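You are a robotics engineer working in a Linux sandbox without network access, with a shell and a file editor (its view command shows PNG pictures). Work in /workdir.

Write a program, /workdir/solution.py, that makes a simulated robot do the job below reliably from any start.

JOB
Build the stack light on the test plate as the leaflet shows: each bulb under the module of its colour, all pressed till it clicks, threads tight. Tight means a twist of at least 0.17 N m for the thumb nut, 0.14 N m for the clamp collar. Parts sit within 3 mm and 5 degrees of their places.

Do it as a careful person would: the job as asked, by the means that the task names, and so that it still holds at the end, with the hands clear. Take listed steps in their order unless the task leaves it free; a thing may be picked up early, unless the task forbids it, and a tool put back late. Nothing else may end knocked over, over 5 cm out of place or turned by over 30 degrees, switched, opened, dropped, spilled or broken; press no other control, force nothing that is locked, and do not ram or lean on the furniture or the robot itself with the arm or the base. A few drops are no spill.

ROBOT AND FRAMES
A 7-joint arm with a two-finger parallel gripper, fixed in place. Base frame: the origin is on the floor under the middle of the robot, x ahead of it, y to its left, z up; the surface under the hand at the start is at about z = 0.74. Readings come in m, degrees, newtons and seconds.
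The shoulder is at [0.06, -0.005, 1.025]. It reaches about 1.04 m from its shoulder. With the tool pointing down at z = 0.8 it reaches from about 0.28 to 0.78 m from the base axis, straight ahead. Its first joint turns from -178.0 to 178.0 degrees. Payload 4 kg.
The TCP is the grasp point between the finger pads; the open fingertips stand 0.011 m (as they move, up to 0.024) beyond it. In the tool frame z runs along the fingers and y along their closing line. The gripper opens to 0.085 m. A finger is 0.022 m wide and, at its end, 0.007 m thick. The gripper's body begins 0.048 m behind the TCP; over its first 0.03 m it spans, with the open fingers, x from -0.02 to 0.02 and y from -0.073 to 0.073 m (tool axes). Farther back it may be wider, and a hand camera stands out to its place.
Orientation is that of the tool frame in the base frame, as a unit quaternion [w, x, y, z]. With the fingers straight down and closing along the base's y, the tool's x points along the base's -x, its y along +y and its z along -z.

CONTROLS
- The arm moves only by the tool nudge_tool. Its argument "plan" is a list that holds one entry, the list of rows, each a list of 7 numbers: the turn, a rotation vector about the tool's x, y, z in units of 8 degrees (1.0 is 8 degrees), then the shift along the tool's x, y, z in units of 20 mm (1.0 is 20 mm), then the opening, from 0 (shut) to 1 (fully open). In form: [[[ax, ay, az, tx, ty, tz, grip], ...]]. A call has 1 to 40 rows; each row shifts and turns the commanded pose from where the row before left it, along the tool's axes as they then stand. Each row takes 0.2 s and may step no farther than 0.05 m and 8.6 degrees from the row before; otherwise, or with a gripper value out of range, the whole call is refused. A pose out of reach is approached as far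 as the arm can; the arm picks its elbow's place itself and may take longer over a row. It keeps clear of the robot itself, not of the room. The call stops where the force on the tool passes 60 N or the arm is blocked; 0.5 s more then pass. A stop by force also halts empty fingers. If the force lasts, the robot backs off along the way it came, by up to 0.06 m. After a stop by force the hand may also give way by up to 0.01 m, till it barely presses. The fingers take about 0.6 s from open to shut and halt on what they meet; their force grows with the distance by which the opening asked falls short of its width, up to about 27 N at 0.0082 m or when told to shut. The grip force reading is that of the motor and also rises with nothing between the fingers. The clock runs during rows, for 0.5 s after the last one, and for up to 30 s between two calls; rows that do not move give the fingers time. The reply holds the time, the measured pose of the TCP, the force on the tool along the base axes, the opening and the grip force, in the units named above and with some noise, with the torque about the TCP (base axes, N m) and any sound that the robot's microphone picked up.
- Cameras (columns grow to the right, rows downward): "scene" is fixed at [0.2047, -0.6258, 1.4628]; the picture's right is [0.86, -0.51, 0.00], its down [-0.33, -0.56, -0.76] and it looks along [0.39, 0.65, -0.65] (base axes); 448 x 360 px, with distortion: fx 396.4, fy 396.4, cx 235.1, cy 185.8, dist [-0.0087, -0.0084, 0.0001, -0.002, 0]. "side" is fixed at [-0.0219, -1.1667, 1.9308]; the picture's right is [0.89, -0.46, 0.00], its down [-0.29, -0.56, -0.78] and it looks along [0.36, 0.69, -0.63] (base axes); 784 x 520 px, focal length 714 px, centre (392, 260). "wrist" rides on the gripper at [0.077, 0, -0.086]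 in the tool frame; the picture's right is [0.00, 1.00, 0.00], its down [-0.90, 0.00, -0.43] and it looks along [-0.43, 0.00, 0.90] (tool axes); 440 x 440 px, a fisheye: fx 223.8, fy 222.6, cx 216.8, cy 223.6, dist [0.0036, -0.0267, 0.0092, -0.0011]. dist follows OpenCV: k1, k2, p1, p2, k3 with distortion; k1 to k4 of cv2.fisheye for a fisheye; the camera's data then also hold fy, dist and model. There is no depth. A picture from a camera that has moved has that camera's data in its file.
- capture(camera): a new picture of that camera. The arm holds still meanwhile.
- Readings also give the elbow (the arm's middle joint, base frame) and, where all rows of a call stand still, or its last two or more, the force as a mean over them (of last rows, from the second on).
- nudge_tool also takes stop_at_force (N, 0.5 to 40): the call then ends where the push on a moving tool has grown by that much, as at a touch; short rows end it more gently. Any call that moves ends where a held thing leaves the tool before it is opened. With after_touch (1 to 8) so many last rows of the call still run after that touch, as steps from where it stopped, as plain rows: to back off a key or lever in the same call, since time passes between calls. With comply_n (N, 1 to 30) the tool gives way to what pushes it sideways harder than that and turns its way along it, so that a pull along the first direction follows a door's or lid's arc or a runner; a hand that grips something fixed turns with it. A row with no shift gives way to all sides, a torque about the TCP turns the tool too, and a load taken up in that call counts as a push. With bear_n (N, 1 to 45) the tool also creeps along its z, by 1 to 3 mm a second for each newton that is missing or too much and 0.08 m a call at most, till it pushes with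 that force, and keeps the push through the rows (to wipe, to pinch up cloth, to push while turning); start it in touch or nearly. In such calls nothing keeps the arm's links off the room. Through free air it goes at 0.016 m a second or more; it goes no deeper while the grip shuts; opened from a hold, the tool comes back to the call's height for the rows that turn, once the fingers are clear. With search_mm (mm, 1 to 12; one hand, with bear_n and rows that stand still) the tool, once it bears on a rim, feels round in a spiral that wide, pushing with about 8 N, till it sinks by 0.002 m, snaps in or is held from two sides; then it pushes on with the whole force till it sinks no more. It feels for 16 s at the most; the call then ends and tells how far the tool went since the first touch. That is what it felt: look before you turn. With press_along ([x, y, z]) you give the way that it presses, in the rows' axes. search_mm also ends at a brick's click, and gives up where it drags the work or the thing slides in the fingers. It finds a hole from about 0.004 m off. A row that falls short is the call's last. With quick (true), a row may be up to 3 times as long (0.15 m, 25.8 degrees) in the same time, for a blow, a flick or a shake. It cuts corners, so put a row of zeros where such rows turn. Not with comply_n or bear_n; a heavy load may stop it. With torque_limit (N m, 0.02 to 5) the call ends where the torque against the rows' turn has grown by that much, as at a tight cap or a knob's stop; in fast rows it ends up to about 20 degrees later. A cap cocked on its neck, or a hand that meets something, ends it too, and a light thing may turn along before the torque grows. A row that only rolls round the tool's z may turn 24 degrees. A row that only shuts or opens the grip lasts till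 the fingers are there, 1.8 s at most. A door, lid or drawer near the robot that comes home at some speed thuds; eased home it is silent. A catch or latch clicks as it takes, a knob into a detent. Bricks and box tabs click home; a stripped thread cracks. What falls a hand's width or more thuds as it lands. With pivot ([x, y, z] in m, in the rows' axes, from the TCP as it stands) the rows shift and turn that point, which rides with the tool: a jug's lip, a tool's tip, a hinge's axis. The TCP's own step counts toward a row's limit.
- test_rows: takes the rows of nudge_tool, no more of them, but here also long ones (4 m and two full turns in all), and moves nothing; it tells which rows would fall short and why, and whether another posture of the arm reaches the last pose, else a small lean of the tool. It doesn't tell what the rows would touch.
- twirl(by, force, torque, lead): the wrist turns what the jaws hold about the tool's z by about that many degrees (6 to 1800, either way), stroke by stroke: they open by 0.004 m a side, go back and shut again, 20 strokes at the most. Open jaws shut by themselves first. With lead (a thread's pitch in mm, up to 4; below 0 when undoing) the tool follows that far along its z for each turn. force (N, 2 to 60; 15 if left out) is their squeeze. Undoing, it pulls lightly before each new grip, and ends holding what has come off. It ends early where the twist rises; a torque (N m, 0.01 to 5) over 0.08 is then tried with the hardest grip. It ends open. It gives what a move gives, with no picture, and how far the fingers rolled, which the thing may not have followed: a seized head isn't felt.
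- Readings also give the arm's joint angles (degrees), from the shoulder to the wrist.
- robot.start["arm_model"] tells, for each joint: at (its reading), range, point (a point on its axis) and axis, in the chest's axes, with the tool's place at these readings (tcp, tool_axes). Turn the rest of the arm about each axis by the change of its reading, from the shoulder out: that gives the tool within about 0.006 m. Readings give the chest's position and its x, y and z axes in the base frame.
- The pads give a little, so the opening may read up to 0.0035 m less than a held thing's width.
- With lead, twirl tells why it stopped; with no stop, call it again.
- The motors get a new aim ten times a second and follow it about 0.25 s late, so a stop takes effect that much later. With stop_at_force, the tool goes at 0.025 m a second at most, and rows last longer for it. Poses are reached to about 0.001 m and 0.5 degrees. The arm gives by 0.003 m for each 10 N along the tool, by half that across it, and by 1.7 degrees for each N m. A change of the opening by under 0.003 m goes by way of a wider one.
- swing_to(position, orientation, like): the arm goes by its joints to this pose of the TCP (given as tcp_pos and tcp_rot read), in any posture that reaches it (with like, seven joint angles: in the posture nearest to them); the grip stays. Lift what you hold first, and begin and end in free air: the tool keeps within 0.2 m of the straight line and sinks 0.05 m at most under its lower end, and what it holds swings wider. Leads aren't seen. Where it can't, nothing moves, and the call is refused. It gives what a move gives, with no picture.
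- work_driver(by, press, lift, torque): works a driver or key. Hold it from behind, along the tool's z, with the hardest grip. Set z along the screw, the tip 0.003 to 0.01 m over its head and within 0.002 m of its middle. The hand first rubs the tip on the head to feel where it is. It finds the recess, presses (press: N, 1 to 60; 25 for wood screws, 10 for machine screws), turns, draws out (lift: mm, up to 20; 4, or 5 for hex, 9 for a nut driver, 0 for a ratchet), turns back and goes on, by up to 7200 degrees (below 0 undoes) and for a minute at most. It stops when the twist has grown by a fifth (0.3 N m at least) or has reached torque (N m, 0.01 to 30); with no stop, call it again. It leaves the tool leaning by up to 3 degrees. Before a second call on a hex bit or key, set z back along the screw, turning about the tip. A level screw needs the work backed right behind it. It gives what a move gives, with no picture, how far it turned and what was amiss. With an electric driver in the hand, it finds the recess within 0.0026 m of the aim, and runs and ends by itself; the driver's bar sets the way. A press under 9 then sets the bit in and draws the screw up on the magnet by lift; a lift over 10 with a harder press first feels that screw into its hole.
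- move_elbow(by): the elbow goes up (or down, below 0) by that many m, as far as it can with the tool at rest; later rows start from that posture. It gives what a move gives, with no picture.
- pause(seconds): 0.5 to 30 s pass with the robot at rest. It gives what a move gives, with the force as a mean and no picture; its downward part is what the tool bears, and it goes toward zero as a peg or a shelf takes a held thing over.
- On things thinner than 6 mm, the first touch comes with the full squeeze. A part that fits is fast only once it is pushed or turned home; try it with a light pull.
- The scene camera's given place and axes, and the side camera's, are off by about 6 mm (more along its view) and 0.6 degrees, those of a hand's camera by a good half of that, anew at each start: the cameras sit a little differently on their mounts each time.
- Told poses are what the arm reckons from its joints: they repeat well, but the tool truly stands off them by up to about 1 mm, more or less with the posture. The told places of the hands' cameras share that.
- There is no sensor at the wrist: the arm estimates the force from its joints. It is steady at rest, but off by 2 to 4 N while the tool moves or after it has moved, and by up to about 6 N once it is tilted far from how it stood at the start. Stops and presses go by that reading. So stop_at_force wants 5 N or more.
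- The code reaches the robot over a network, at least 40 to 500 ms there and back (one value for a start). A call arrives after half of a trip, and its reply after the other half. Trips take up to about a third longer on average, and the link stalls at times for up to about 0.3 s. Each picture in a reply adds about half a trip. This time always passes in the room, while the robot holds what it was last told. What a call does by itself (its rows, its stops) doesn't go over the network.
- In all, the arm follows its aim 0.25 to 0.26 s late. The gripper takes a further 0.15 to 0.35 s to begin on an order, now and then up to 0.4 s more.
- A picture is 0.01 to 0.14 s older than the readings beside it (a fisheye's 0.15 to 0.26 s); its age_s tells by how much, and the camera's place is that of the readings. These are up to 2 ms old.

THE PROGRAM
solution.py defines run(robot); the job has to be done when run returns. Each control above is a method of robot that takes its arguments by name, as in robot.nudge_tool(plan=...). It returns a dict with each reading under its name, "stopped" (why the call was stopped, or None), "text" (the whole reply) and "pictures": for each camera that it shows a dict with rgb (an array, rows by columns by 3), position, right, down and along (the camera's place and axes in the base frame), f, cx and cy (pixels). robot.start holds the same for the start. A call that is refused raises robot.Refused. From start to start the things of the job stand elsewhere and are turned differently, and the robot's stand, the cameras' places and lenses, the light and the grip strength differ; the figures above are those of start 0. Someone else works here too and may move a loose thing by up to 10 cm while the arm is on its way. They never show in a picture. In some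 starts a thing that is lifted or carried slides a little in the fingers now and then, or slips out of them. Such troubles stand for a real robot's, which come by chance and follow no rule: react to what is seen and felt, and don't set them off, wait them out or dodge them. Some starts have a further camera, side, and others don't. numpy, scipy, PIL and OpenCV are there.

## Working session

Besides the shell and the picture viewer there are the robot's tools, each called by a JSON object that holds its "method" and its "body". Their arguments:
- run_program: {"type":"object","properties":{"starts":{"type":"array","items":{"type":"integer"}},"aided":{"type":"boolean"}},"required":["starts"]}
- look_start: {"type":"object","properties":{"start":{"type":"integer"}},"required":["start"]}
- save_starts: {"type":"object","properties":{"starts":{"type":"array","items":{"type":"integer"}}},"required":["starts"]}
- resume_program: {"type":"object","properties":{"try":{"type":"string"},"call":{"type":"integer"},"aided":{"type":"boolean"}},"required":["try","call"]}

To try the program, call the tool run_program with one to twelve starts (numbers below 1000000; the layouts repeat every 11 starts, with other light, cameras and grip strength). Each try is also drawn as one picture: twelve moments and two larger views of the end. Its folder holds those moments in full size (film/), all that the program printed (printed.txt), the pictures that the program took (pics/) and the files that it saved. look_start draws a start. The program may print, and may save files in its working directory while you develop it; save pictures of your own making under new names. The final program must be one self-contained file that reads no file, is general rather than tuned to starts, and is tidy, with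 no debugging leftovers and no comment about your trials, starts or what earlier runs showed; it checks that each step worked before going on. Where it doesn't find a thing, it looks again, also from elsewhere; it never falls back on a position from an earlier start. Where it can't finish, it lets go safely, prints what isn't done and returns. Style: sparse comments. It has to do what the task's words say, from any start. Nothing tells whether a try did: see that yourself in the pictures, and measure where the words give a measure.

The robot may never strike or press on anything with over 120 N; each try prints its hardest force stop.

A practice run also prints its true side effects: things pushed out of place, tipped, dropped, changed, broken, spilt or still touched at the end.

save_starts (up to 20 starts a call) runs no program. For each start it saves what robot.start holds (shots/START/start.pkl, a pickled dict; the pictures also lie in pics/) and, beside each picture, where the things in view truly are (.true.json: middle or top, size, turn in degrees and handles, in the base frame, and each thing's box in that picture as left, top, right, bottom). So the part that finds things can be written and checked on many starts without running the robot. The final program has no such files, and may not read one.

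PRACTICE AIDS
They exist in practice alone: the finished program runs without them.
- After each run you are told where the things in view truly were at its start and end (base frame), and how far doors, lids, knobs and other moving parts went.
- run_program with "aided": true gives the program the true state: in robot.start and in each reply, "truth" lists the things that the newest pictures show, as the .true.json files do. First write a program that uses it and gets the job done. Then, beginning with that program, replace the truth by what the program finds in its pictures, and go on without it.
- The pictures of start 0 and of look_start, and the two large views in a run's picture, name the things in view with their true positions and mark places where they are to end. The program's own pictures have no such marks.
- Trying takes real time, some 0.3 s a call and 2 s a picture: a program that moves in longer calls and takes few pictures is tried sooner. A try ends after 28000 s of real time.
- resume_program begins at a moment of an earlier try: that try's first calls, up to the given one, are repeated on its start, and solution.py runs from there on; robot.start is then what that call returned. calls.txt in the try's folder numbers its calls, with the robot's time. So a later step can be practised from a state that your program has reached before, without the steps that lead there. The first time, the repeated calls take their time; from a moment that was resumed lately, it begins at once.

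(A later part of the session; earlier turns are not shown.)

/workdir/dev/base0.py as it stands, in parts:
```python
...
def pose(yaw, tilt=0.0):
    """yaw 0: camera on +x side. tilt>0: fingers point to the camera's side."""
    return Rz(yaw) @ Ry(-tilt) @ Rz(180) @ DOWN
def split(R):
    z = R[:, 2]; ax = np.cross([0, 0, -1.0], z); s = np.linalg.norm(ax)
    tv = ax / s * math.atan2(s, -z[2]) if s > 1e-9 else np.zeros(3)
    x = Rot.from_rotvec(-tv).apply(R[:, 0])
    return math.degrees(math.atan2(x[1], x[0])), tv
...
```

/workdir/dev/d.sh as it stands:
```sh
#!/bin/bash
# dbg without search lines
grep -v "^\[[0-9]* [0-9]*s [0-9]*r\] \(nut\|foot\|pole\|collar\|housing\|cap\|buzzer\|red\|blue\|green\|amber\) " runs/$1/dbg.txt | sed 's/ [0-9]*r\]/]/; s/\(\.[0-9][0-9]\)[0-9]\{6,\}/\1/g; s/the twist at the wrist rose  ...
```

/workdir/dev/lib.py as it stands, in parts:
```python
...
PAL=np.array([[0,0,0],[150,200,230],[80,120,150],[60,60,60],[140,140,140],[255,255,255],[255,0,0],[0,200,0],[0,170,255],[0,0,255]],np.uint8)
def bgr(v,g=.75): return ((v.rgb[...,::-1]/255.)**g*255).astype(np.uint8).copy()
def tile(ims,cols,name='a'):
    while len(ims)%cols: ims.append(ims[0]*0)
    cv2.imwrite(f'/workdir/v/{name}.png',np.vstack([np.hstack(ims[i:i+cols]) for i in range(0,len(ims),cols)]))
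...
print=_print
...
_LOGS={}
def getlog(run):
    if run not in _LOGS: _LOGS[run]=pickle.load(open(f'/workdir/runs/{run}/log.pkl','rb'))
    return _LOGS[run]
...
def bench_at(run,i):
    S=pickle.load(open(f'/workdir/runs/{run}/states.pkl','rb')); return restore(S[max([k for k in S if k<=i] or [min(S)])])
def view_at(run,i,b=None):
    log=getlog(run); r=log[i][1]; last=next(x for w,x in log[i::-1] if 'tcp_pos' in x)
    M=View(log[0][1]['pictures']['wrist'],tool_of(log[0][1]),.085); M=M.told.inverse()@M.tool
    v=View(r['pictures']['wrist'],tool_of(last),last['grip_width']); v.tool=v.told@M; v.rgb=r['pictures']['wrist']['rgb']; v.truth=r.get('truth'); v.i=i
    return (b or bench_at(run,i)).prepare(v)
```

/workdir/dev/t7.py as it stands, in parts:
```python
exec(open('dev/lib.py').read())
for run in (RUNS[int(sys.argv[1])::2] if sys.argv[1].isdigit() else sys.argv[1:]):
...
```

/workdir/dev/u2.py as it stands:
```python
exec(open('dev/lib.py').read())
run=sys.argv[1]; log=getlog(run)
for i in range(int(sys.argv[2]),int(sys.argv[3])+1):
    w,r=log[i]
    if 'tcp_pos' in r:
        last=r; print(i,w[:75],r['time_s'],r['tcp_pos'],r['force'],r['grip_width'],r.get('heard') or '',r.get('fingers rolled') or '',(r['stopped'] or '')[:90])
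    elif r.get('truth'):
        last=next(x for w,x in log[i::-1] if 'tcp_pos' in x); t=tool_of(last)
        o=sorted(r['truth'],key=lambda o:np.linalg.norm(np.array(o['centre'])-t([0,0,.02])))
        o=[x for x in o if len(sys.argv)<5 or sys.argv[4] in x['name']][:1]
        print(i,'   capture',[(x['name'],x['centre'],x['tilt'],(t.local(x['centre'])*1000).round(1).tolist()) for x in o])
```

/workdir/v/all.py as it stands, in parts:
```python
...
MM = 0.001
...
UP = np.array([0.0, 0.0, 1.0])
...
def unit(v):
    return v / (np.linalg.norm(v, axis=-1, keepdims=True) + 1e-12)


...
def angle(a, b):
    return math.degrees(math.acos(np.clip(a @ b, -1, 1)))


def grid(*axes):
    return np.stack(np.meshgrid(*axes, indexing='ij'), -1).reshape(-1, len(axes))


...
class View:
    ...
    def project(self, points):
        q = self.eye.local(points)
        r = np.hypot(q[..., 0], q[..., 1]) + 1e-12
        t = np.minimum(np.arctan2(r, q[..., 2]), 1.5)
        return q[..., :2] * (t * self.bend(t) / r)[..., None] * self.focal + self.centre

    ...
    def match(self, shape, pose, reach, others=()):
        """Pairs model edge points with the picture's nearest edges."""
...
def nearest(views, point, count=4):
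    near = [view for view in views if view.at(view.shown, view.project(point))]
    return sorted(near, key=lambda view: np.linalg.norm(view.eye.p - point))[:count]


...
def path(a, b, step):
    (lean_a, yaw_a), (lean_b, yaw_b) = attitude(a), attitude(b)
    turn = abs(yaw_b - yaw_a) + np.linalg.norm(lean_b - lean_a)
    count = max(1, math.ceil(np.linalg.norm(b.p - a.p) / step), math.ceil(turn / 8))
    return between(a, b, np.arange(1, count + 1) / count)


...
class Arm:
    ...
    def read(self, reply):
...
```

{"method": "run_program", "body": {"starts": [1,2,3,4,5,6,7,8], "aided": true}}

```text
start 1: the program ran to its end; ended at 1062 s after 270 calls; force stops 0; side effects: none; picture: runs/017_start1/film.png
truly, at the start (base frame, m): tower foot middle [0.684, -0.121, 0.756], turned 98.0 degrees; thumb nut middle [0.55, -0.019, 0.747], turned 63.0 degrees; thumb nut middle [0.44, 0.07, 0.747], turned -96.0 degrees; tower pole middle [0.598, -0.23, 0.781], turned -90.0 degrees; clamp collar middle [0.525, -0.206, 0.747], turned -8.0 degrees; terminal housing middle [0.525, 0.38, 0.761], turned 84.0 degrees; led bulb middle [0.668, -0.011, 0.747], turned 90.0 degrees; light module middle [0.423, 0.407, 0.761], turned -61.0 degrees; led bulb middle [0.371, -0.138, 0.755], turned -142.0 degrees; light module middle [0.684, 0.235, 0.761], turned -118.0 degrees; led bulb middle [0.671, 0.009, 0.755], turned -144.0 degrees; light module middle [0.442, -0.023, 0.761], turned 138.0 degrees; led bulb middle [0.75, 0.07, 0.755], turned 56.0 degrees; light module middle [0.454, 0.221, 0.761], turned 100.0 degrees; buzzer middle [0.766, 0.321, 0.756], turned 24.0 degrees; top cap middle [0.666, 0.142, 0.749], turned -178.0 degrees
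truly, at the end (base frame, m): tower foot middle [0.559, 0.119, 0.764], turned 90.0 degrees; thumb nut middle [0.558, 0.174, 0.761], turned 54.0 degrees; thumb nut middle [0.558, 0.066, 0.761], turned -126.0 degrees; tower pole middle [0.388, 0.29, 0.777], turned 165.0 degrees; clamp collar middle [0.525, -0.206, 0.747], turned -8.0 degrees; terminal housing middle [0.525, 0.38, 0.761], turned 84.0 degrees; led bulb middle [0.668, -0.011, 0.747], turned 90.0 degrees; light module middle [0.423, 0.407, 0.761], turned -61.0 degrees; led bulb middle [0.371, -0.138, 0.755], turned -142.0 degrees; light module middle [0.684, 0.235, 0.761], turned -118.0 degrees; led bulb middle [0.671, 0.009, 0.755], turned -144.0 degrees; light module middle [0.442, -0.023, 0.761], turned 138.0 degrees; led bulb middle [0.75, 0.07, 0.755], turned 56.0 degrees; light module middle [0.454, 0.223, 0.761], turned 100.0 degrees; buzzer middle [0.766, 0.321, 0.756], turned 24.0 degrees; top cap middle [0.666, 0.142, 0.749], turned -178.0 degrees
the foot slipped out of the fingers; trying again
the pole slipped out of the fingers; trying again
stopped: the pole was not found
not done: the pole is not fitted; the collar is not fitted; the housing is not fitted; the blue bulb is not fitted; the blue module is not fitted; the green bulb is not fitted; the green module is not fitted; the amber bulb is not fitted; the amber module is not fitted; the red bulb is not fitted; the red module is not fitted; the buzzer is not fitted; the cap is not fitted
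real 1372 calls 271

start 2: the program ran to its end; ended at 1894 s after 660 calls; force stops 0; side effects: none; picture: runs/017_start2/film.png
truly, at the start (base frame, m): tower foot middle [0.772, 0.048, 0.756], turned -99.0 degrees; thumb nut middle [0.521, 0.001, 0.747], turned -80.0 degrees; thumb nut middle [0.767, -0.077, 0.747], turned 138.0 degrees; tower pole middle [0.698, -0.28, 0.781], turned -90.0 degrees; clamp collar middle [0.74, -0.186, 0.747], turned 91.0 degrees; terminal housing middle [0.722, 0.283, 0.761], turned 55.0 degrees; led bulb middle [0.536, -0.118, 0.755], turned -124.0 degrees; light module middle [0.71, 0.191, 0.761], turned -3.0 degrees; led bulb middle [0.61, -0.167, 0.755], turned 131.0 degrees; light module middle [0.708, 0.398, 0.761], turned 86.0 degrees; led bulb middle [0.605, -0.038, 0.755], turned 79.0 degrees; light module middle [0.802, 0.257, 0.761], turned -90.0 degrees; led bulb middle [0.856, -0.141, 0.755], turned -11.0 degrees; light module middle [0.543, 0.312, 0.761], turned 41.0 degrees; buzzer middle [0.624, 0.261, 0.756], turned -89.0 degrees; top cap middle [0.496, 0.097, 0.749], turned 5.0 degrees
truly, at the end (base frame, m): tower foot middle [0.659, 0.071, 0.764], turned -90.0 degrees; thumb nut middle [0.658, 0.124, 0.761], turned -83.0 degrees; thumb nut middle [0.658, 0.016, 0.761], turned 118.0 degrees; tower pole middle [0.659, 0.07, 0.791], turned -60.0 degrees; clamp collar middle [0.659, 0.071, 0.778], turned 96.0 degrees; terminal housing middle [0.659, 0.07, 0.835], turned 40.0 degrees; led bulb middle [0.659, 0.07, 0.862], turned -122.0 degrees; light module middle [0.659, 0.07, 0.871], turned -17.0 degrees; led bulb middle [0.659, 0.07, 0.898], turned 11.0 degrees; light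 module middle [0.659, 0.07, 0.907], turned 56.0 degrees; led bulb middle [0.659, 0.07, 0.934], turned 65.0 degrees; light module middle [0.659, 0.07, 0.943], turned -105.0 degrees; led bulb middle [0.659, 0.07, 0.971], turned 125.0 degrees; light module middle [0.659, 0.07, 0.98], turned 11.0 degrees; buzzer middle [0.587, -0.109, 0.756], turned 172.0 degrees; top cap middle [0.496, 0.097, 0.749], turned 5.0 degrees
the nut slipped out of the fingers; trying again
the blue bulb slipped out of the fingers; trying again
the green bulb slipped out of the fingers; trying again
the red bulb slipped out of the fingers; trying again
the red bulb has been moved; trying again
the buzzer slipped out of the fingers; trying again
there is no way to grip the buzzer; trying again
there is no way to grip the buzzer; trying again
there is no way to grip the buzzer; trying again
the buzzer is not as it was seen before; trying again
the buzzer is not as it was seen before; trying again
stopped: the buzzer was not found
not done: the buzzer is not fitted; the cap is not fitted
real 2624 calls 661

start 3: the program ran to its end; ended at 441 s after 195 calls; force stops 0; side effects: none; picture: runs/017_start3/film.png
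truly, at the start (base frame, m): tower foot middle [0.718, -0.112, 0.756], turned -99.0 degrees; thumb nut middle [0.576, -0.208, 0.747], turned -77.0 degrees; thumb nut middle [0.758, -0.294, 0.747], turned -91.0 degrees; tower pole middle [0.648, -0.43, 0.781], turned -90.0 degrees; clamp collar middle [0.548, -0.383, 0.747], turned -13.0 degrees; terminal housing middle [0.478, -0.05, 0.761], turned -141.0 degrees; led bulb middle [0.595, -0.395, 0.755], turned 8.0 degrees; light module middle [0.608, 0.251, 0.761], turned 170.0 degrees; led bulb middle [0.583, -0.258, 0.755], turned 33.0 degrees; light module middle [0.811, 0.137, 0.761], turned -18.0 degrees; led bulb middle [0.525, -0.133, 0.755], turned -63.0 degrees; light module middle [0.483, 0.212, 0.761], turned -50.0 degrees; led bulb middle [0.699, -0.223, 0.755], turned -33.0 degrees; light module middle [0.705, 0.064, 0.761], turned 178.0 degrees; buzzer middle [0.719, 0.152, 0.756], turned -110.0 degrees; top cap middle [0.551, 0.095, 0.749], turned -93.0 degrees
truly, at the end (base frame, m): 
the nut slipped out of the fingers; trying again
the nut slipped out of the fingers; trying again
the grip on the nut failed; trying again
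the grip on the nut failed; trying again
the grip on the nut failed; trying again
the grip on the nut failed; trying again
the grip on the nut failed; trying again
the grip on the nut failed; trying again
the grip on the nut failed; trying again
the grip on the nut failed; trying again
stopped: the nut could not be fitted
not done: the nut is not fitted; the nut is not fitted; the pole is not fitted; the collar is not fitted; the housing is not fitted; the blue bulb is not fitted; the blue module is not fitted; the green bulb is not fitted; the green module is not fitted; the amber bulb is not fitted; the amber module is not fitted; the red bulb is not fitted; the red module is not fitted; the buzzer is not fitted; the cap is not fitted
real 557 calls 196

start 4: the program ran to its end; ended at 655 s after 214 calls; force stops 0; side effects: none; picture: runs/017_start4/film.png
truly, at the start (base frame, m): tower foot middle [0.377, 0.05, 0.756], turned -96.0 degrees; thumb nut middle [0.601, 0.202, 0.747], turned 60.0 degrees; thumb nut middle [0.465, -0.079, 0.747], turned -1.0 degrees; tower pole middle [0.598, -0.33, 0.781], turned -90.0 degrees; clamp collar middle [0.454, -0.243, 0.747], turned 112.0 degrees; terminal housing middle [0.837, 0.315, 0.761], turned -147.0 degrees; led bulb middle [0.446, -0.337, 0.755], turned -173.0 degrees; light module middle [0.543, 0.295, 0.761], turned 59.0 degrees; led bulb middle [0.377, -0.13, 0.755], turned 12.0 degrees; light module middle [0.342, 0.235, 0.761], turned 174.0 degrees; led bulb middle [0.544, -0.262, 0.755], turned -45.0 degrees; light module middle [0.459, 0.17, 0.761], turned -126.0 degrees; led bulb middle [0.617, -0.377, 0.755], turned 107.0 degrees; light module middle [0.67, 0.212,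 0.761], turned 44.0 degrees; buzzer middle [0.679, 0.042, 0.756], turned 176.0 degrees; top cap middle [0.748, 0.303, 0.749], turned -86.0 degrees
truly, at the end (base frame, m): tower foot middle [0.559, 0.019, 0.764], turned -90.0 degrees; thumb nut middle [0.558, -0.034, 0.761], turned 17.0 degrees; thumb nut middle [0.904, 0.595, 0.752], turned 49.0 degrees; tower pole middle [0.474, -0.268, 0.749], turned -20.0 degrees; clamp collar middle [0.454, -0.243, 0.747], turned 112.0 degrees; terminal housing middle [0.837, 0.315, 0.761], turned -147.0 degrees; led bulb middle [0.446, -0.337, 0.755], turned -173.0 degrees; light module middle [0.543, 0.295, 0.761], turned 59.0 degrees; led bulb middle [0.377, -0.13, 0.755], turned 12.0 degrees; light module middle [0.342, 0.235, 0.761], turned 174.0 degrees; led bulb middle [0.564, -0.248, 0.748], turned -61.0 degrees; light module middle [0.459, 0.17, 0.761], turned -126.0 degrees; led bulb middle [0.617, -0.377, 0.755], turned 107.0 degrees; light module middle [0.67, 0.212, 0.761], turned 44.0 degrees; buzzer middle [0.679, 0.042, 0.756], turned 176.0 degrees; top cap middle [0.748, 0.303, 0.749], turned -86.0 degrees
the foot has been moved; trying again
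the nut slipped out of the fingers; trying again
the nut is not as it was seen before; trying again
the nut has been moved; trying again
the grip on the nut failed; trying again
the nut has been moved; trying again
the grip on the nut failed; trying again
the grip on the nut failed; trying again
the nut is not as it was seen before; trying again
the grip on the nut failed; trying again
the pole slipped out of the fingers; trying again
stopped: the nut could not be fitted
not done: the nut is not fitted; the pole is not fitted; the collar is not fitted; the housing is not fitted; the blue bulb is not fitted; the blue module is not fitted; the green bulb is not fitted; the green module is not fitted; the amber bulb is not fitted; the amber module is not fitted; the red bulb is not fitted; the red module is not fitted; the buzzer is not fitted; the cap is not fitted
real 864 calls 215

start 5: the program ran to its end; ended at 1160 s after 329 calls; force stops 0; side effects: none; picture: runs/017_start5/film.png
truly, at the start (base frame, m): tower foot middle [0.697, -0.054, 0.756], turned 134.0 degrees; thumb nut middle [0.428, 0.261, 0.747], turned 71.0 degrees; thumb nut middle [0.408, 0.086, 0.747], turned -50.0 degrees; tower pole middle [0.598, -0.18, 0.781], turned -90.0 degrees; clamp collar middle [0.522, -0.204, 0.747], turned 171.0 degrees; terminal housing middle [0.515, 0.362, 0.761], turned 44.0 degrees; led bulb middle [0.713, 0.134, 0.755], turned 146.0 degrees; light module middle [0.537, 0.52, 0.761], turned -80.0 degrees; led bulb middle [0.659, 0.367, 0.755], turned 47.0 degrees; light module middle [0.323, 0.27, 0.761], turned -165.0 degrees; led bulb middle [0.346, 0.001, 0.755], turned -26.0 degrees; light module middle [0.425, 0.403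, 0.761], turned -47.0 degrees; led bulb middle [0.433, -0.109, 0.755], turned 116.0 degrees; light module middle [0.318, 0.424, 0.761], turned 67.0 degrees; buzzer middle [0.657, 0.216, 0.756], turned 40.0 degrees; top cap middle [0.723, 0.348, 0.749], turned -109.0 degrees
truly, at the end (base frame, m): tower foot middle [0.558, 0.17, 0.764], turned 90.0 degrees; thumb nut middle [0.558, 0.224, 0.761], turned -32.0 degrees; thumb nut middle [0.558, 0.116, 0.761], turned -72.0 degrees; tower pole middle [0.558, 0.17, 0.791], turned -60.0 degrees; clamp collar middle [0.558, 0.17, 0.778], turned -141.0 degrees; terminal housing middle [0.558, 0.17, 0.835], turned 161.0 degrees; led bulb middle [0.778, 0.583, 0.747], turned 89.0 degrees; light module middle [0.537, 0.52, 0.761], turned -80.0 degrees; led bulb middle [0.659, 0.367, 0.755], turned 47.0 degrees; light module middle [0.323, 0.27, 0.761], turned -165.0 degrees; led bulb middle [0.346, 0.001, 0.755], turned -26.0 degrees; light module middle [0.425, 0.403, 0.761], turned -47.0 degrees; led bulb middle [0.433, -0.109, 0.755], turned 116.0 degrees; light module middle [0.318, 0.424, 0.761], turned 67.0 degrees; buzzer middle [0.657, 0.216, 0.756], turned 40.0 degrees; top cap middle [0.723, 0.348, 0.749], turned -109.0 degrees
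the nut slipped out of the fingers; trying again
the collar slipped out of the fingers; trying again
the housing has been moved; trying again
the housing slipped out of the fingers; trying again
stopped: the blue bulb was not found
not done: the blue bulb is not fitted; the blue module is not fitted; the green bulb is not fitted; the green module is not fitted; the amber bulb is not fitted; the amber module is not fitted; the red bulb is not fitted; the red module is not fitted; the buzzer is not fitted; the cap is not fitted
real 1524 calls 330

start 6: the program ran to its end; ended at 1248 s after 374 calls; force stops 0; side effects: none; picture: runs/017_start6/film.png
truly, at the start (base frame, m): tower foot middle [0.799, 0.261, 0.756], turned 31.0 degrees; thumb nut middle [0.731, 0.15, 0.747], turned -25.0 degrees; thumb nut middle [0.516, -0.105, 0.747], turned -73.0 degrees; tower pole middle [0.598, -0.18, 0.781], turned -90.0 degrees; clamp collar middle [0.561, 0.001, 0.747], turned 35.0 degrees; terminal housing middle [0.48, 0.039, 0.761], turned 107.0 degrees; led bulb middle [0.667, 0.044, 0.755], turned -163.0 degrees; light module middle [0.409, 0.404, 0.761], turned -57.0 degrees; led bulb middle [0.628, -0.107, 0.755], turned -32.0 degrees; light module middle [0.732, 0.369, 0.761], turned 130.0 degrees; led bulb middle [0.68, -0.023, 0.755], turned 118.0 degrees; light module middle [0.568, 0.316, 0.761], turned 99.0 degrees; led bulb middle [0.444, 0.274, 0.755], turned -22.0 degrees; light module middle [0.569, 0.465, 0.761], turned 114.0 degrees; buzzer middle [0.413, 0.188, 0.756], turned -113.0 degrees; top cap middle [0.629, 0.186, 0.749], turned 32.0 degrees
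truly, at the end (base frame, m): tower foot middle [0.558, 0.17, 0.764], turned 91.0 degrees; thumb nut middle [0.558, 0.224, 0.761], turned -66.0 degrees; thumb nut middle [0.558, 0.116, 0.761], turned -66.0 degrees; tower pole middle [0.558, 0.17, 0.791], turned -60.0 degrees; clamp collar middle [0.558, 0.17, 0.778], turned 50.0 degrees; terminal housing middle [0.558, 0.17, 0.835], turned 122.0 degrees; led bulb middle [0.558, 0.17, 0.862], turned -148.0 degrees; light module middle [0.558, 0.17, 0.871], turned -86.0 degrees; led bulb middle [0.558, 0.17, 0.898], turned -1.0 degrees; light module middle [0.428, 0.373, 0.765], turned 47.0 degrees; led bulb middle [0.68, -0.023, 0.755], turned 118.0 degrees; light module middle [0.523, 0.414, 0.761], turned 22.0 degrees; led bulb middle [0.444, 0.274, 0.755], turned -22.0 degrees; light module middle [0.569, 0.465, 0.761], turned 114.0 degrees; buzzer middle [0.413, 0.188, 0.756], turned -113.0 degrees; top cap middle [0.629, 0.186, 0.749], turned 32.0 degrees
the nut slipped out of the fingers; trying again
the green module slipped out of the fingers; trying again
the green module has been moved; trying again
the green module has been moved; trying again
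the green module has been moved; trying again
the green module has been moved; trying again
the green module has been moved; trying again
the green module has been moved; trying again
the green module has been moved; trying again
the green module has been moved; trying again
the green module has been moved; trying again
stopped: the green module could not be fitted
not done: the green module is not fitted; the amber bulb is not fitted; the amber module is not fitted; the red bulb is not fitted; the red module is not fitted; the buzzer is not fitted; the cap is not fitted
real 1438 calls 375

start 7: the program ran to its end; ended at 863 s after 192 calls; force stops 0; side effects: tower pole on the floor; picture: runs/017_start7/film.png
truly, at the start (base frame, m): tower foot middle [0.737, 0.274, 0.756], turned 102.0 degrees; thumb nut middle [0.375, 0.085, 0.747], turned -12.0 degrees; thumb nut middle [0.686, 0.049, 0.747], turned 167.0 degrees; tower pole middle [0.598, -0.23, 0.781], turned -90.0 degrees; clamp collar middle [0.45, -0.064, 0.747], turned 12.0 degrees; terminal housing middle [0.479, 0.16, 0.761], turned 2.0 degrees; led bulb middle [0.535, -0.119, 0.755], turned -142.0 degrees; light module middle [0.552, 0.272, 0.761], turned -33.0 degrees; led bulb middle [0.507, -0.029, 0.755], turned 53.0 degrees; light module middle [0.427, 0.271, 0.761], turned 47.0 degrees; led bulb middle [0.473, -0.115, 0.755], turned 175.0 degrees; light module middle [0.598, 0.46, 0.761], turned 176.0 degrees; led bulb middle [0.42, 0.017, 0.755], turned 178.0 degrees; light module middle [0.394, 0.358, 0.761], turned 40.0 degrees; buzzer middle [0.673, 0.118, 0.756], turned -68.0 degrees; top cap middle [0.753, 0.412, 0.749], turned -118.0 degrees
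truly, at the end (base frame, m): tower foot middle [0.558, 0.12, 0.764], turned 89.0 degrees; thumb nut middle [0.558, 0.066, 0.761], turned -56.0 degrees; thumb nut middle [0.558, 0.174, 0.761], turned 103.0 degrees; tower pole middle [0.302, 0.152, 0.009], turned 140.0 degrees; clamp collar middle [0.45, -0.064, 0.747], turned 12.0 degrees; terminal housing middle [0.479, 0.16, 0.761], turned 2.0 degrees; led bulb middle [0.535, -0.119, 0.755], turned -142.0 degrees; light module middle [0.552, 0.272, 0.761], turned -33.0 degrees; led bulb middle [0.507, -0.029, 0.755], turned 53.0 degrees; light module middle [0.427, 0.271, 0.761], turned 47.0 degrees; led bulb middle [0.473, -0.115, 0.755], turned 175.0 degrees; light module middle [0.598, 0.46, 0.761], turned 176.0 degrees; led bulb middle [0.42, 0.017, 0.755], turned 178.0 degrees; light module middle [0.394, 0.358, 0.761], turned 40.0 degrees; buzzer middle [0.673, 0.118, 0.756], turned -68.0 degrees; top cap middle [0.753, 0.412, 0.749], turned -118.0 degrees
the pole slipped out of the fingers; trying again
the pole is not as it was seen before; trying again
stopped: the pole was not found
not done: the pole is not fitted; the collar is not fitted; the housing is not fitted; the blue bulb is not fitted; the blue module is not fitted; the green bulb is not fitted; the green module is not fitted; the amber bulb is not fitted; the amber module is not fitted; the red bulb is not fitted; the red module is not fitted; the buzzer is not fitted; the cap is not fitted
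real 1225 calls 193

start 8: the program ran to its end; ended at 2076 s after 659 calls; force stops 0; side effects: none; picture: runs/017_start8/film.png
truly, at the start (base frame, m): tower foot middle [0.667, 0.07, 0.756], turned 19.0 degrees; thumb nut middle [0.373, -0.377, 0.747], turned -58.0 degrees; thumb nut middle [0.628, -0.228, 0.747], turned 0.0 degrees; tower pole middle [0.598, -0.48, 0.781], turned -90.0 degrees; clamp collar middle [0.681, -0.377, 0.747], turned -29.0 degrees; terminal housing middle [0.431, -0.21, 0.761], turned 124.0 degrees; led bulb middle [0.64, -0.175, 0.755], turned 109.0 degrees; light module middle [0.504, 0.162, 0.761], turned -33.0 degrees; led bulb middle [0.721, -0.199, 0.755], turned 2.0 degrees; light module middle [0.72, -0.131, 0.761], turned 98.0 degrees; led bulb middle [0.666, -0.098, 0.755], turned 102.0 degrees; light module middle [0.682, -0.033, 0.761], turned -84.0 degrees; led bulb middle [0.744, -0.298, 0.755], turned -33.0 degrees; light module middle [0.602, 0.191, 0.761], turned 144.0 degrees; buzzer middle [0.483, 0.045, 0.756], turned -125.0 degrees; top cap middle [0.791, 0.118, 0.749], turned 91.0 degrees
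truly, at the end (base frame, m): tower foot middle [0.559, -0.13, 0.764], turned -90.0 degrees; thumb nut middle [0.558, -0.076, 0.761], turned -40.0 degrees; thumb nut middle [0.558, -0.184, 0.761], turned 26.0 degrees; tower pole middle [0.559, -0.13, 0.791], turned -60.0 degrees; clamp collar middle [0.559, -0.13, 0.778], turned -9.0 degrees; terminal housing middle [0.559, -0.13, 0.835], turned 139.0 degrees; led bulb middle [0.559, -0.13, 0.862], turned 109.0 degrees; light module middle [0.559, -0.13, 0.871], turned -63.0 degrees; led bulb middle [0.559, -0.13, 0.898], turned 93.0 degrees; light module middle [0.559, -0.13, 0.907], turned 98.0 degrees; led bulb middle [0.559, -0.13, 0.934], turned 102.0 degrees; light module middle [0.559, -0.13, 0.943], turned -99.0 degrees; led bulb middle [0.546, -0.126, 0.972], turned -119.0 degrees; light module middle [0.602, 0.191, 0.761], turned 144.0 degrees; buzzer middle [0.483, 0.045, 0.756], turned -125.0 degrees; top cap middle [0.791, 0.118, 0.749], turned 91.0 degrees
the nut slipped out of the fingers; trying again
the green bulb slipped out of the fingers; trying again
the red bulb slipped out of the fingers; trying again
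the red bulb has been moved; trying again
the red bulb is not as it was seen before; trying again
the red bulb is not as it was seen before; trying again
the red bulb is not as it was seen before; trying again
the red bulb is not as it was seen before; trying again
the red bulb is not as it was seen before; trying again
the red bulb is not as it was seen before; trying again
the red bulb is not as it was seen before; trying again
the red bulb is not as it was seen before; trying again
stopped: the red bulb could not be fitted
not done: the red bulb is not fitted; the red module is not fitted; the buzzer is not fitted; the cap is not fitted
real 2531 calls 660
```

```bash
cd /workdir; cat > dev/e.sh <<'E'
#!/bin/bash
# e.sh RUN LO HI: dbg lines between calls, without candidate lines
dev/d.sh $1 | awk -v lo=$2 -v hi=$3 '{n=substr($1,2)+0; if (n>=lo && n<=hi) print}' | sed 's/array//g; s/; trying again//; s/ [0-9]*s\]/]/' | cut -c1-${4:-130}
E
chmod +x dev/e.sh; cat > dev/u6.py <<'E'
"""every 'found' line against the truth"""
exec(open('dev/lib.py').read())
import os,re
for d in sorted(glob.glob(f'runs/{sys.argv[1]}*')):
    run=os.path.basename(d); log=getlog(run); last=None; print('==',run)
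    for l in open(d+'/dbg.txt'):
        if 'DROP' in l: print('  ',re.sub(r' \d+s \d+r','',l.strip()))
        m=re.match(r'\[(\d+) .*?\] found (\D*) ([\d.]+) (.*)',l)
        if not m: continue
        i,n,mer=int(m.group(1)),m.group(2),float(m.group(3)); nums=[float(x) for x in re.findall(r'-?\d+\.\d*',m.group(4))]
        T=[x for w,r in log[max(i-7,0):i+1] if 'tcp_pos' not in r for x in r.get('truth') or [] if n.split()[-1] in x['name']]
        if nums:
            p=np.array(nums[:3]); t=min(T,key=lambda x:np.linalg.norm(x['centre']-p)) if T else None
            s=f"{n} {mer} {p.round(3)} tilt {angle(unit(np.array(nums[3:])),UP):.0f} | err {((p-t['centre'])*1000).round()} tilt {t['tilt']}" if t else f'{n} {mer} {p} no truth'
        else: s=f"{n} none | "+str({(tuple(x['centre']),x['tilt']) for x in T if x['tilt']>3 or 'pole' in x['name']})
        if s!=last: print('    ',i,s[:170])
        last=s
    _LOGS.clear()
E
python dev/u6.py 017
```

```text
== 017_start1
     42 blue bulb 1.06 [ 0.668 -0.01   0.747] tilt 90 | err [0. 0. 0.] tilt 90
   [51] DROP foot [-5.  5.  6.] [ 1. -5.  0.]
     70 foot 1.06 [0.517 0.123 0.764] tilt 1 | err [ 0.  1. -0.] tilt 0
   [153] DROP pole [4. 2. 6.] [5. 3. 0.]
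     172 pole 1.03 [0.428 0.168 0.749] tilt 91 | err [ 0. -0.  0.] tilt 90
     190 pole 0.92 [0.413 0.142 0.749] tilt 90 | err [-0.  1.  0.] tilt 90
     212 pole none | {((0.388, 0.29, 0.777), 0)}
== 017_start2
   [51] DROP nut [-8. -7.  6.] [ 0. -0.  0.]
     62 nut 1.27 [ 0.631 -0.092  0.747] tilt 0 | err [1. 1. 0.] tilt 0
     155 collar 1.18 [ 0.588 -0.261  0.748] tilt 0 | err [ 1. -0.  1.] tilt 0
   [206] DROP blue bulb [-25.  13.   6.] [0. 0. 0.]
     225 blue bulb 1.04 [ 0.584 -0.066  0.747] tilt 90 | err [ 0. -0. -1.] tilt 90
     247 blue bulb 1.22 [ 0.563 -0.112  0.755] tilt 0 | err [1. 0. 0.] tilt 0
   [290] DROP green bulb [7. 8. 6.] [-11.   3.   0.]
     308 green bulb 1.18 [0.54  0.092 0.747] tilt 90 | err [ 0.  0. -1.] tilt 90
     329 green bulb 1.1 [0.538 0.015 0.748] tilt 86 | err [ 1.  1. -0.] tilt 90
     351 green bulb 1.17 [0.538 0.015 0.755] tilt 0 | err [1. 1. 0.] tilt 0
   [422] DROP red bulb [ 8. -6.  6.] [ 0. -0.  0.]
     441 red bulb 1.19 [0.669 0.063 0.979] tilt 0 | err [-0.  0.  0.] tilt 0
     455 red bulb 1.06 [0.645 0.074 0.972] tilt 90 | err [ 0.  0. -0.] tilt 91
     473 red bulb 1.14 [0.538 0.014 0.747] tilt 90 | err [ 0. -0.  0.] tilt 90
     494 red bulb 1.17 [0.539 0.014 0.755] tilt 0 | err [1. 1. 0.] tilt 0
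   [535] DROP buzzer [11. -1.  6.] [0. 6. 0.]
     552 buzzer 0.73 [ 0.797 -0.058  0.765] tilt 90 | err [ 2. -0.  9.] tilt 180
     558 buzzer 0.72 [ 0.796 -0.058  0.765] tilt 90 | err [0. 1. 9.] tilt 180
     564 buzzer 0.75 [ 0.796 -0.058  0.765] tilt 90 | err [ 1. -0.  9.] tilt 180
     570 buzzer 0.72 [ 0.796 -0.059  0.765] tilt 90 | err [ 1. -1.  9.] tilt 180
     580 buzzer 0.74 [ 0.796 -0.057  0.765] tilt 90 | err [1. 1. 9.] tilt 180
     591 buzzer 0.73 [ 0.796 -0.059  0.765] tilt 90 | err [ 1. -1.  9.] tilt 180
     610 buzzer 0.68 [ 0.588 -0.108  0.765] tilt 90 | err [2. 1. 9.] tilt 180
     622 buzzer 0.64 [ 0.588 -0.108  0.765] tilt 90 | err [1. 2. 9.] tilt 180
     634 buzzer 0.69 [ 0.585 -0.104  0.765] tilt 90 | err [-2.  5.  9.] tilt 180
     646 buzzer 0.65 [ 0.586 -0.111  0.765] tilt 90 | err [-1. -2.  9.] tilt 180
     658 buzzer 0.67 [ 0.588 -0.109  0.765] tilt 90 | err [1. 0. 9.] tilt 180
== 017_start3
   [52] DROP nut [-1.  2.  6.] [-15. -14.   0.]
     71 nut 1.05 [ 0.594 -0.179  0.747] tilt 180 | err [1. 1. 0.] tilt 180
     87 nut 1.25 [ 0.531 -0.121  0.747] tilt 180 | err [1. 0. 0.] tilt 180
     87 amber bulb 1.12 [ 0.512 -0.156  0.747] tilt 90 | err [ 0.  0. -1.] tilt 90
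     101 nut 1.23 [ 0.536 -0.112  0.747] tilt 180 | err [-0.  0.  0.] tilt 180
     115 nut 1.09 [ 0.523 -0.117  0.747] tilt 180 | err [-0.  0.  0.] tilt 180
     129 nut 1.23 [ 0.523 -0.107  0.747] tilt 180 | err [-0.  0.  0.] tilt 180
     143 nut 1.14 [ 0.511 -0.112  0.747] tilt 180 | err [0. 0. 0.] tilt 180
     156 nut 1.12 [ 0.504 -0.088  0.747] tilt 180 | err [ 0. -0.  0.] tilt 180
     171 nut 1.2 [ 0.501 -0.085  0.747] tilt 180 | err [0. 0. 0.] tilt 180
     185 nut 1.26 [ 0.5   -0.074  0.747] tilt 180 | err [0. 1. 0.] tilt 180
== 017_start4
     38 foot 1.21 [0.368 0.124 0.756] tilt 0 | err [ 1. -0. -0.] tilt 0
     106 nut 0.95 [ 0.597 -0.274  0.764] tilt 40 | err [  39. -240.    3.] tilt 0
     114 nut 0.77 [ 0.525 -0.064  0.755] tilt 0 | err [-33. -30.  -6.] tilt 0
     122 nut 0.93 [ 0.598 -0.325  0.76 ] tilt 43 | err [  40. -291.   -1.] tilt 0
     136 nut 0.82 [ 0.526 -0.067  0.755] tilt 0 | err [-32. -33.  -6.] tilt 0
     144 nut 0.82 [ 0.596 -0.324  0.765] tilt 90 | err [  38. -290.    4.] tilt 0
     158 nut 0.85 [ 0.558 -0.06   0.755] tilt 180 | err [  0. -26.  -6.] tilt 0
     172 nut 0.82 [ 0.594 -0.329  0.76 ] tilt 0 | err [  36. -295.   -1.] tilt 0
     180 nut 0.83 [ 0.56  -0.057  0.76 ] tilt 90 | err [  1. -23.  -1.] tilt 0
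     197 nut 0.83 [ 0.594 -0.326  0.76 ] tilt 46 | err [  36. -292.   -1.] tilt 0
   [207] DROP pole [-13. -18.   6.] [-0. -0.  0.]
== 017_start5
   [83] DROP nut [17. -2.  6.] [-8.  0.  0.]
     102 nut 1.31 [0.571 0.213 0.761] tilt 0 | err [1. 0. 0.] tilt 0
   [154] DROP collar [ 0. -0.  6.] [ 1. -2.  0.]
     172 collar 0.97 [0.56  0.171 0.805] tilt 16 | err [1. 1. 0.] tilt 16
     191 collar 1.09 [0.439 0.165 0.748] tilt 0 | err [1. 0. 1.] tilt 0
     227 housing 1.0 [0.589 0.379 0.761] tilt 0 | err [ 2.  1. -0.] tilt 0
   [235] DROP housing [ 1. -0.  6.] [-7. -3.  0.]
     253 housing 0.96 [0.748 0.17  0.761] tilt 0 | err [ 2.  0. -0.] tilt 0
     253 blue bulb 0.55 [ 0.599 -0.176  0.76 ] tilt 90 | err [166. -67.   5.] tilt 0
     259 blue bulb 0.59 [0.6   0.088 0.763] tilt 180 | err [167. 197.   8.] tilt 0
     271 blue bulb none | {((0.778, 0.583, 0.747), 90)}
     299 blue bulb 0.69 [0.778 0.566 0.755] tilt 0 | err [ -0. -17.   8.] tilt 90
     313 blue bulb none | {((0.778, 0.583, 0.747), 90)}
     327 blue bulb 0.67 [0.781 0.565 0.755] tilt 0 | err [  3. -18.   8.] tilt 90
== 017_start6
   [54] DROP nut [1. 1. 6.] [-0. -0.  0.]
     71 nut 1.21 [0.56  0.117 0.766] tilt 0 | err [ 2.  1. -1.] tilt 0
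   [240] DROP green module [ 5. 22.  6.] [0. 0. 0.]
     258 green module 1.0 [0.575 0.378 0.761] tilt 180 | err [ 1.  2. -0.] tilt 180
     258 amber module 1.02 [0.525 0.416 0.761] tilt 0 | err [ 2.  2. -0.] tilt 0
     278 green module 1.03 [0.43  0.374 0.765] tilt 90 | err [2. 1. 0.] tilt 90
     289 green module 1.04 [0.43  0.374 0.764] tilt 89 | err [ 2.  1. -1.] tilt 90
     300 green module 1.01 [0.43  0.374 0.764] tilt 89 | err [ 2.  1. -1.] tilt 90
     311 green module 1.01 [0.43  0.374 0.765] tilt 90 | err [2. 1. 0.] tilt 90
     323 green module 1.01 [0.43  0.374 0.764] tilt 89 | err [ 2.  1. -1.] tilt 90
     334 green module 1.02 [0.43  0.374 0.764] tilt 89 | err [ 2.  1. -1.] tilt 90
     345 green module 1.01 [0.43  0.374 0.765] tilt 89 | err [ 2.  1. -0.] tilt 90
     356 green module 1.03 [0.43  0.374 0.765] tilt 89 | err [ 2.  1. -0.] tilt 90
     367 green module 1.02 [0.43  0.374 0.765] tilt 90 | err [2. 1. 0.] tilt 90
== 017_start7
   [111] DROP pole [-19. -12.   6.] [-2. -7.  0.]
     130 pole 0.82 [ 0.613 -0.251  0.762] tilt 90 | err [ 311. -403.  753.] tilt 90
     139 pole 0.68 [0.559 0.035 0.757] tilt 90 | err [ 257. -117.  748.] tilt 90
     151 pole none | {((0.302, 0.152, 0.009), 90)}
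== 017_start8
     89 nut 1.14 [ 0.372 -0.373  0.747] tilt 0 | err [ 1. -0.  0.] tilt 0
     151 collar 1.09 [ 0.493 -0.386  0.748] tilt 0 | err [ 0. -0.  1.] tilt 0
   [235] DROP green bulb [-9. 11.  6.] [-16. -15.   0.]
     253 green bulb 1.1 [0.421 0.017 0.747] tilt 90 | err [ 0.  1. -1.] tilt 90
     275 green bulb 1.05 [0.467 0.141 0.757] tilt 3 | err [0. 1. 2.] tilt 0
   [346] DROP red bulb [-6.  4.  6.] [-6. -7.  0.]
     364 red bulb 0.7 [ 0.61  -0.478  0.769] tilt 138 | err [  51. -348.  -93.] tilt 0
     375 red bulb none | {((0.546, -0.126, 0.972), 91)}
     399 red bulb 0.95 [ 0.606 -0.46   0.778] tilt 140 | err [  47. -330.  -84.] tilt 0
     409 red bulb none | {((0.546, -0.126, 0.972), 91)}
     436 red bulb 0.93 [ 0.607 -0.46   0.78 ] tilt 139 | err [  48. -330.  -82.] tilt 0
     446 red bulb none | {((0.546, -0.126, 0.972), 91)}
     472 red bulb 0.86 [ 0.607 -0.458  0.782] tilt 140 | err [  48. -328.  -80.] tilt 0
     482 red bulb none | {((0.546, -0.126, 0.972), 91)}
     509 red bulb 0.92 [ 0.606 -0.46   0.78 ] tilt 139 | err [  47. -330.  -82.] tilt 0
     519 red bulb none | {((0.546, -0.126, 0.972), 91)}
     545 red bulb 0.94 [ 0.607 -0.459  0.781] tilt 140 | err [  48. -329.  -81.] tilt 0
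     554 red bulb 0.5 [ 0.531 -0.221  0.763] tilt 167 | err [-28. -91. -99.] tilt 0
     566 red bulb none | {((0.546, -0.126, 0.972), 91)}
     581 red bulb 0.93 [ 0.606 -0.46   0.782] tilt 143 | err [  47. -330.  -80.] tilt 0
     591 red bulb none | {((0.546, -0.126, 0.972), 91)}
     617 red bulb 0.98 [ 0.606 -0.46   0.781] tilt 144 | err [  47. -330.  -81.] tilt 0
     626 red bulb none | {((0.546, -0.126, 0.972), 91)}
     653 red bulb 0.94 [ 0.606 -0.46   0.779] tilt 139 | err [  47. -330.  -83.] tilt 0
```

```bash
cd /workdir; cat > dev/g3.py <<'E'
"""g3.py RUN:CALL:NAME[:x,y] ...: crops round the true place of a part"""
exec(open('dev/lib.py').read())
ims=[]
for a in sys.argv[1:]:
    run,i,name,*xy=a.split(':'); run='017_start'+run if '_' not in run else run; log=getlog(run); i=int(i)
    while 'tcp_pos' in log[i][1]: i-=1
    v=view_at(run,i); T=[x for x in v.truth if name in x['name']]
    if xy: ref=np.array([float(q) for q in xy[0].split(',')]); t=min(T,key=lambda x:np.linalg.norm(x['centre'][:2]-ref))
    else: t=max(T,key=lambda x:x['tilt'])
    c=np.array(t['centre']); uv=v.project(c); h=max(t['size'])*.8*v.focal[0]/np.linalg.norm(c-v.eye.p)+4; S=190; s=S/(2*h)
    M=np.array([[s,0,S/2-s*uv[0]],[0,s,S/2-s*uv[1]]])
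    im=cv2.warpAffine(bgr(v,.7),M,(S,S),flags=cv2.INTER_CUBIC); cv2.putText(im,f'{run[-2:]} {i} t{t["tilt"]}',(3,14),0,.45,(255,0,255),1)
    ims.append(np.vstack([im,cv2.warpAffine(PAL[v.labels],M,(S,S),flags=cv2.INTER_NEAREST)]))
tile(ims,min(len(ims),7))
E
python dev/g3.py 2:552:buzzer 2:576:buzzer 2:610:buzzer 6:258:module:.575,.378 6:278:module:.43,.374 6:283:module:.43,.374 1:212:pole 1:210:pole 8:364:bulb:.546,-.126 8:358:bulb:.546,-.126 8:354:bulb:.546,-.126 3:74:nut:.594,-.179 3:76:nut:.594,-.179 6:262:module:.575,.378; dev/e.sh 017_start6 258 292; python dev/u2.py 017_start8 346 364 bulb | cut -c1-150
```

```text
[258] gone amber module [0.569 0.318 0.761] -0.65
[258] found green module 1.0 (([0.5754, 0.3778, 0.7608]), ([ 0., 0., -1.]))
[258] found amber module 1.02 (([0.5247, 0.4161, 0.7608]), ([0., 0., 1.]))
[258] grip green module False -89 -40
[260] sight green module [-2. 0.6 0. ] 0.58 0.82
[262] sight green module [-0.1 0.9 0. ] 0.47 0.79
[265] hold [-1.7 -0. 15.6] 0.44 0.0497
[269] put down True [-0.1 0.5 -2.2]
[278] found green module 1.03 (([0.4296, 0.3738, 0.765 ]), ([ 0.73, -0.69, 0. ]))
[278] grip green module False -88 -40
[280] sight green module [-0.7 0.2 0. ] 0.52 0.43
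[282] gone green module [0.429 0.374 0.765] -0.22
[282] PRINT the green module has been moved
[289] found green module 1.04 (([0.4299, 0.3738, 0.7643]), ([ 0.73, -0.68, 0.02]))
[289] grip green module False -88 -40
[291] sight green module [-1.6 0.8 0. ] 0.59 0.46
346 nudge_tool {'plan': 13} 1133.5 [0.5565, -0.129, 1.0176] [-1.8, 0.5, -1.1] 0.0148   
347 nudge_tool {'plan': 4} 1135.2 [0.5517, -0.1244, 1.0243] [-1.9, 1.5, 0.4] 0.0148   
348 nudge_tool {'plan': 2} 1137.1 [0.5517, -0.1244, 1.0241] [-1.8, 1.3, 0.8] 0.0347   
349 nudge_tool {'plan': 2} 1138.9 [0.5517, -0.1244, 1.0242] [-2.0, 1.0, 0.8] 0.0   
350 nudge_tool {'plan': 2} 1140.6 [0.5506, -0.1249, 1.0241] [-1.3, 0.7, 0.9] 0.0269   
351 pause {'seconds': 1.5} 1142.9 [0.5506, -0.1249, 1.0241] [-1.4, 0.9, 0.7] 0.0269   
352 nudge_tool {'plan': 3} 1144.4 [0.5511, -0.1255, 1.032] [-1.3, 2.0, 0.2] 0.0269   
353 nudge_tool {'plan': 5} 1146.2 [0.5785, -0.1351, 1.0341] [-0.6, -0.3, -2.1] 0.085   
354    capture [('led bulb', [0.546, -0.126, 0.972], 91, [-34.0, -0.6, 62.0])]
355 nudge_tool {'plan': 13} 1150.3 [0.5575, -0.1505, 1.0341] [0.2, 0.8, -1.3] 0.085   
356    capture [('led bulb', [0.546, -0.126, 0.972], 91, [-23.6, 13.6, 62.0])]
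357 nudge_tool {'plan': 23} 1156.3 [0.5673, -0.1115, 1.034] [-2.8, -1.1, -1.0] 0.085   
358    capture [('led bulb', [0.546, -0.126, 0.972], 91, [-22.3, -13.2, 61.9])]
359 nudge_tool {'plan': 13} 1160.4 [0.4315, -0.1822, 0.882] [-0.9, 1.1, 1.7] 0.085   
360    capture [('led bulb', [0.559, -0.13, 0.862], 0, [109.1, -77.0, 39.3])]
361 nudge_tool {'plan': 6} 1163.0 [0.4312, -0.0508, 0.8817] [0.2, 1.0, -0.3] 0.085   
362    capture [('led bulb', [0.559, -0.13, 0.862], 0, [127.3, 70.4, 42.9])]
363 nudge_tool {'plan': 5} 1165.4 [0.4712, -0.1169, 0.9315] [-0.3, -0.6, 1.1] 0.085   
364    capture [('led bulb', [0.559, -0.13, 0.898], 0, [81.6, 1.5, 48.4])]
```

View /workdir/v/a.png

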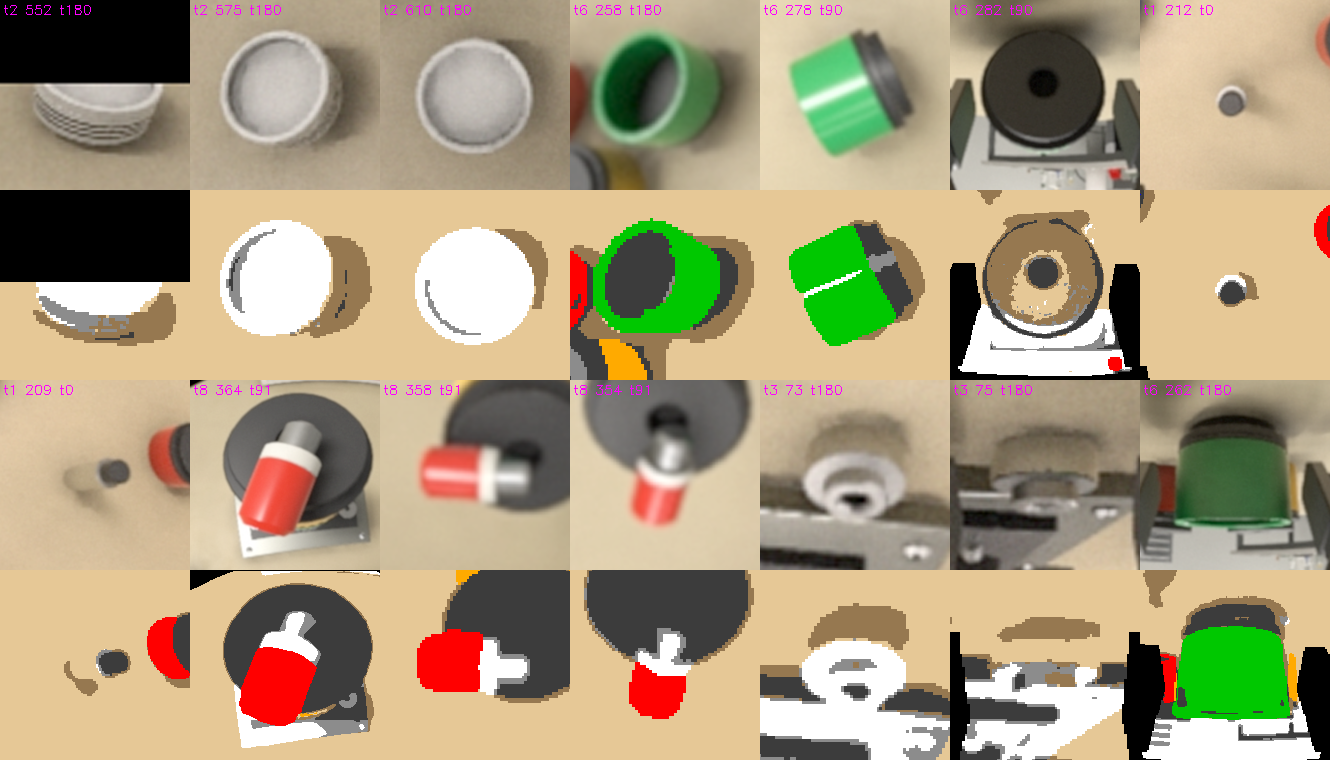

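```bash
cd /workdir; cat > dev/g4.py <<'E'
exec(open('dev/lib.py').read())
def ortho(v,pose,z,hx,hy,s=4):
    P=grid(np.arange(-hy,hy,1/s),np.arange(-hx,hx,1/s))[:,::-1]; uv=v.project(pose(np.c_[P,np.full(len(P),z)]*MM)).reshape(2*hy*s,2*hx*s,2).astype(np.float32)
    im=cv2.remap(bgr(v),uv[...,0],uv[...,1],cv2.INTER_CUBIC)
    for x in range(-hx//10*10,hx,10): cv2.line(im,((x+hx)*s,0),((x+hx)*s,12 if x%50 else 24),(255,0,255))
    for y in range(-hy//10*10,hy,10): cv2.line(im,(0,(y+hy)*s),(12 if y else 24,(y+hy)*s),(255,0,255))
    return im
ims=[]
for run,idx in (('017_start7',range(120,190)),):
    b=bench_at(run,130); log=getlog(run); V=[view_at(run,i,b) for i in idx if 'tcp_pos' not in log[i][1]]
    for v in nearest(V,b.rack.p,2): ims.append(ortho(v,b.rack,13,135,26))
    ims.append(ortho(nearest(V,b.plate.p,1)[0],b.plate,8,135,52))
cv2.imwrite('v/a.png',np.vstack(ims))
E
python dev/g4.py
```

```text
(no output)
```

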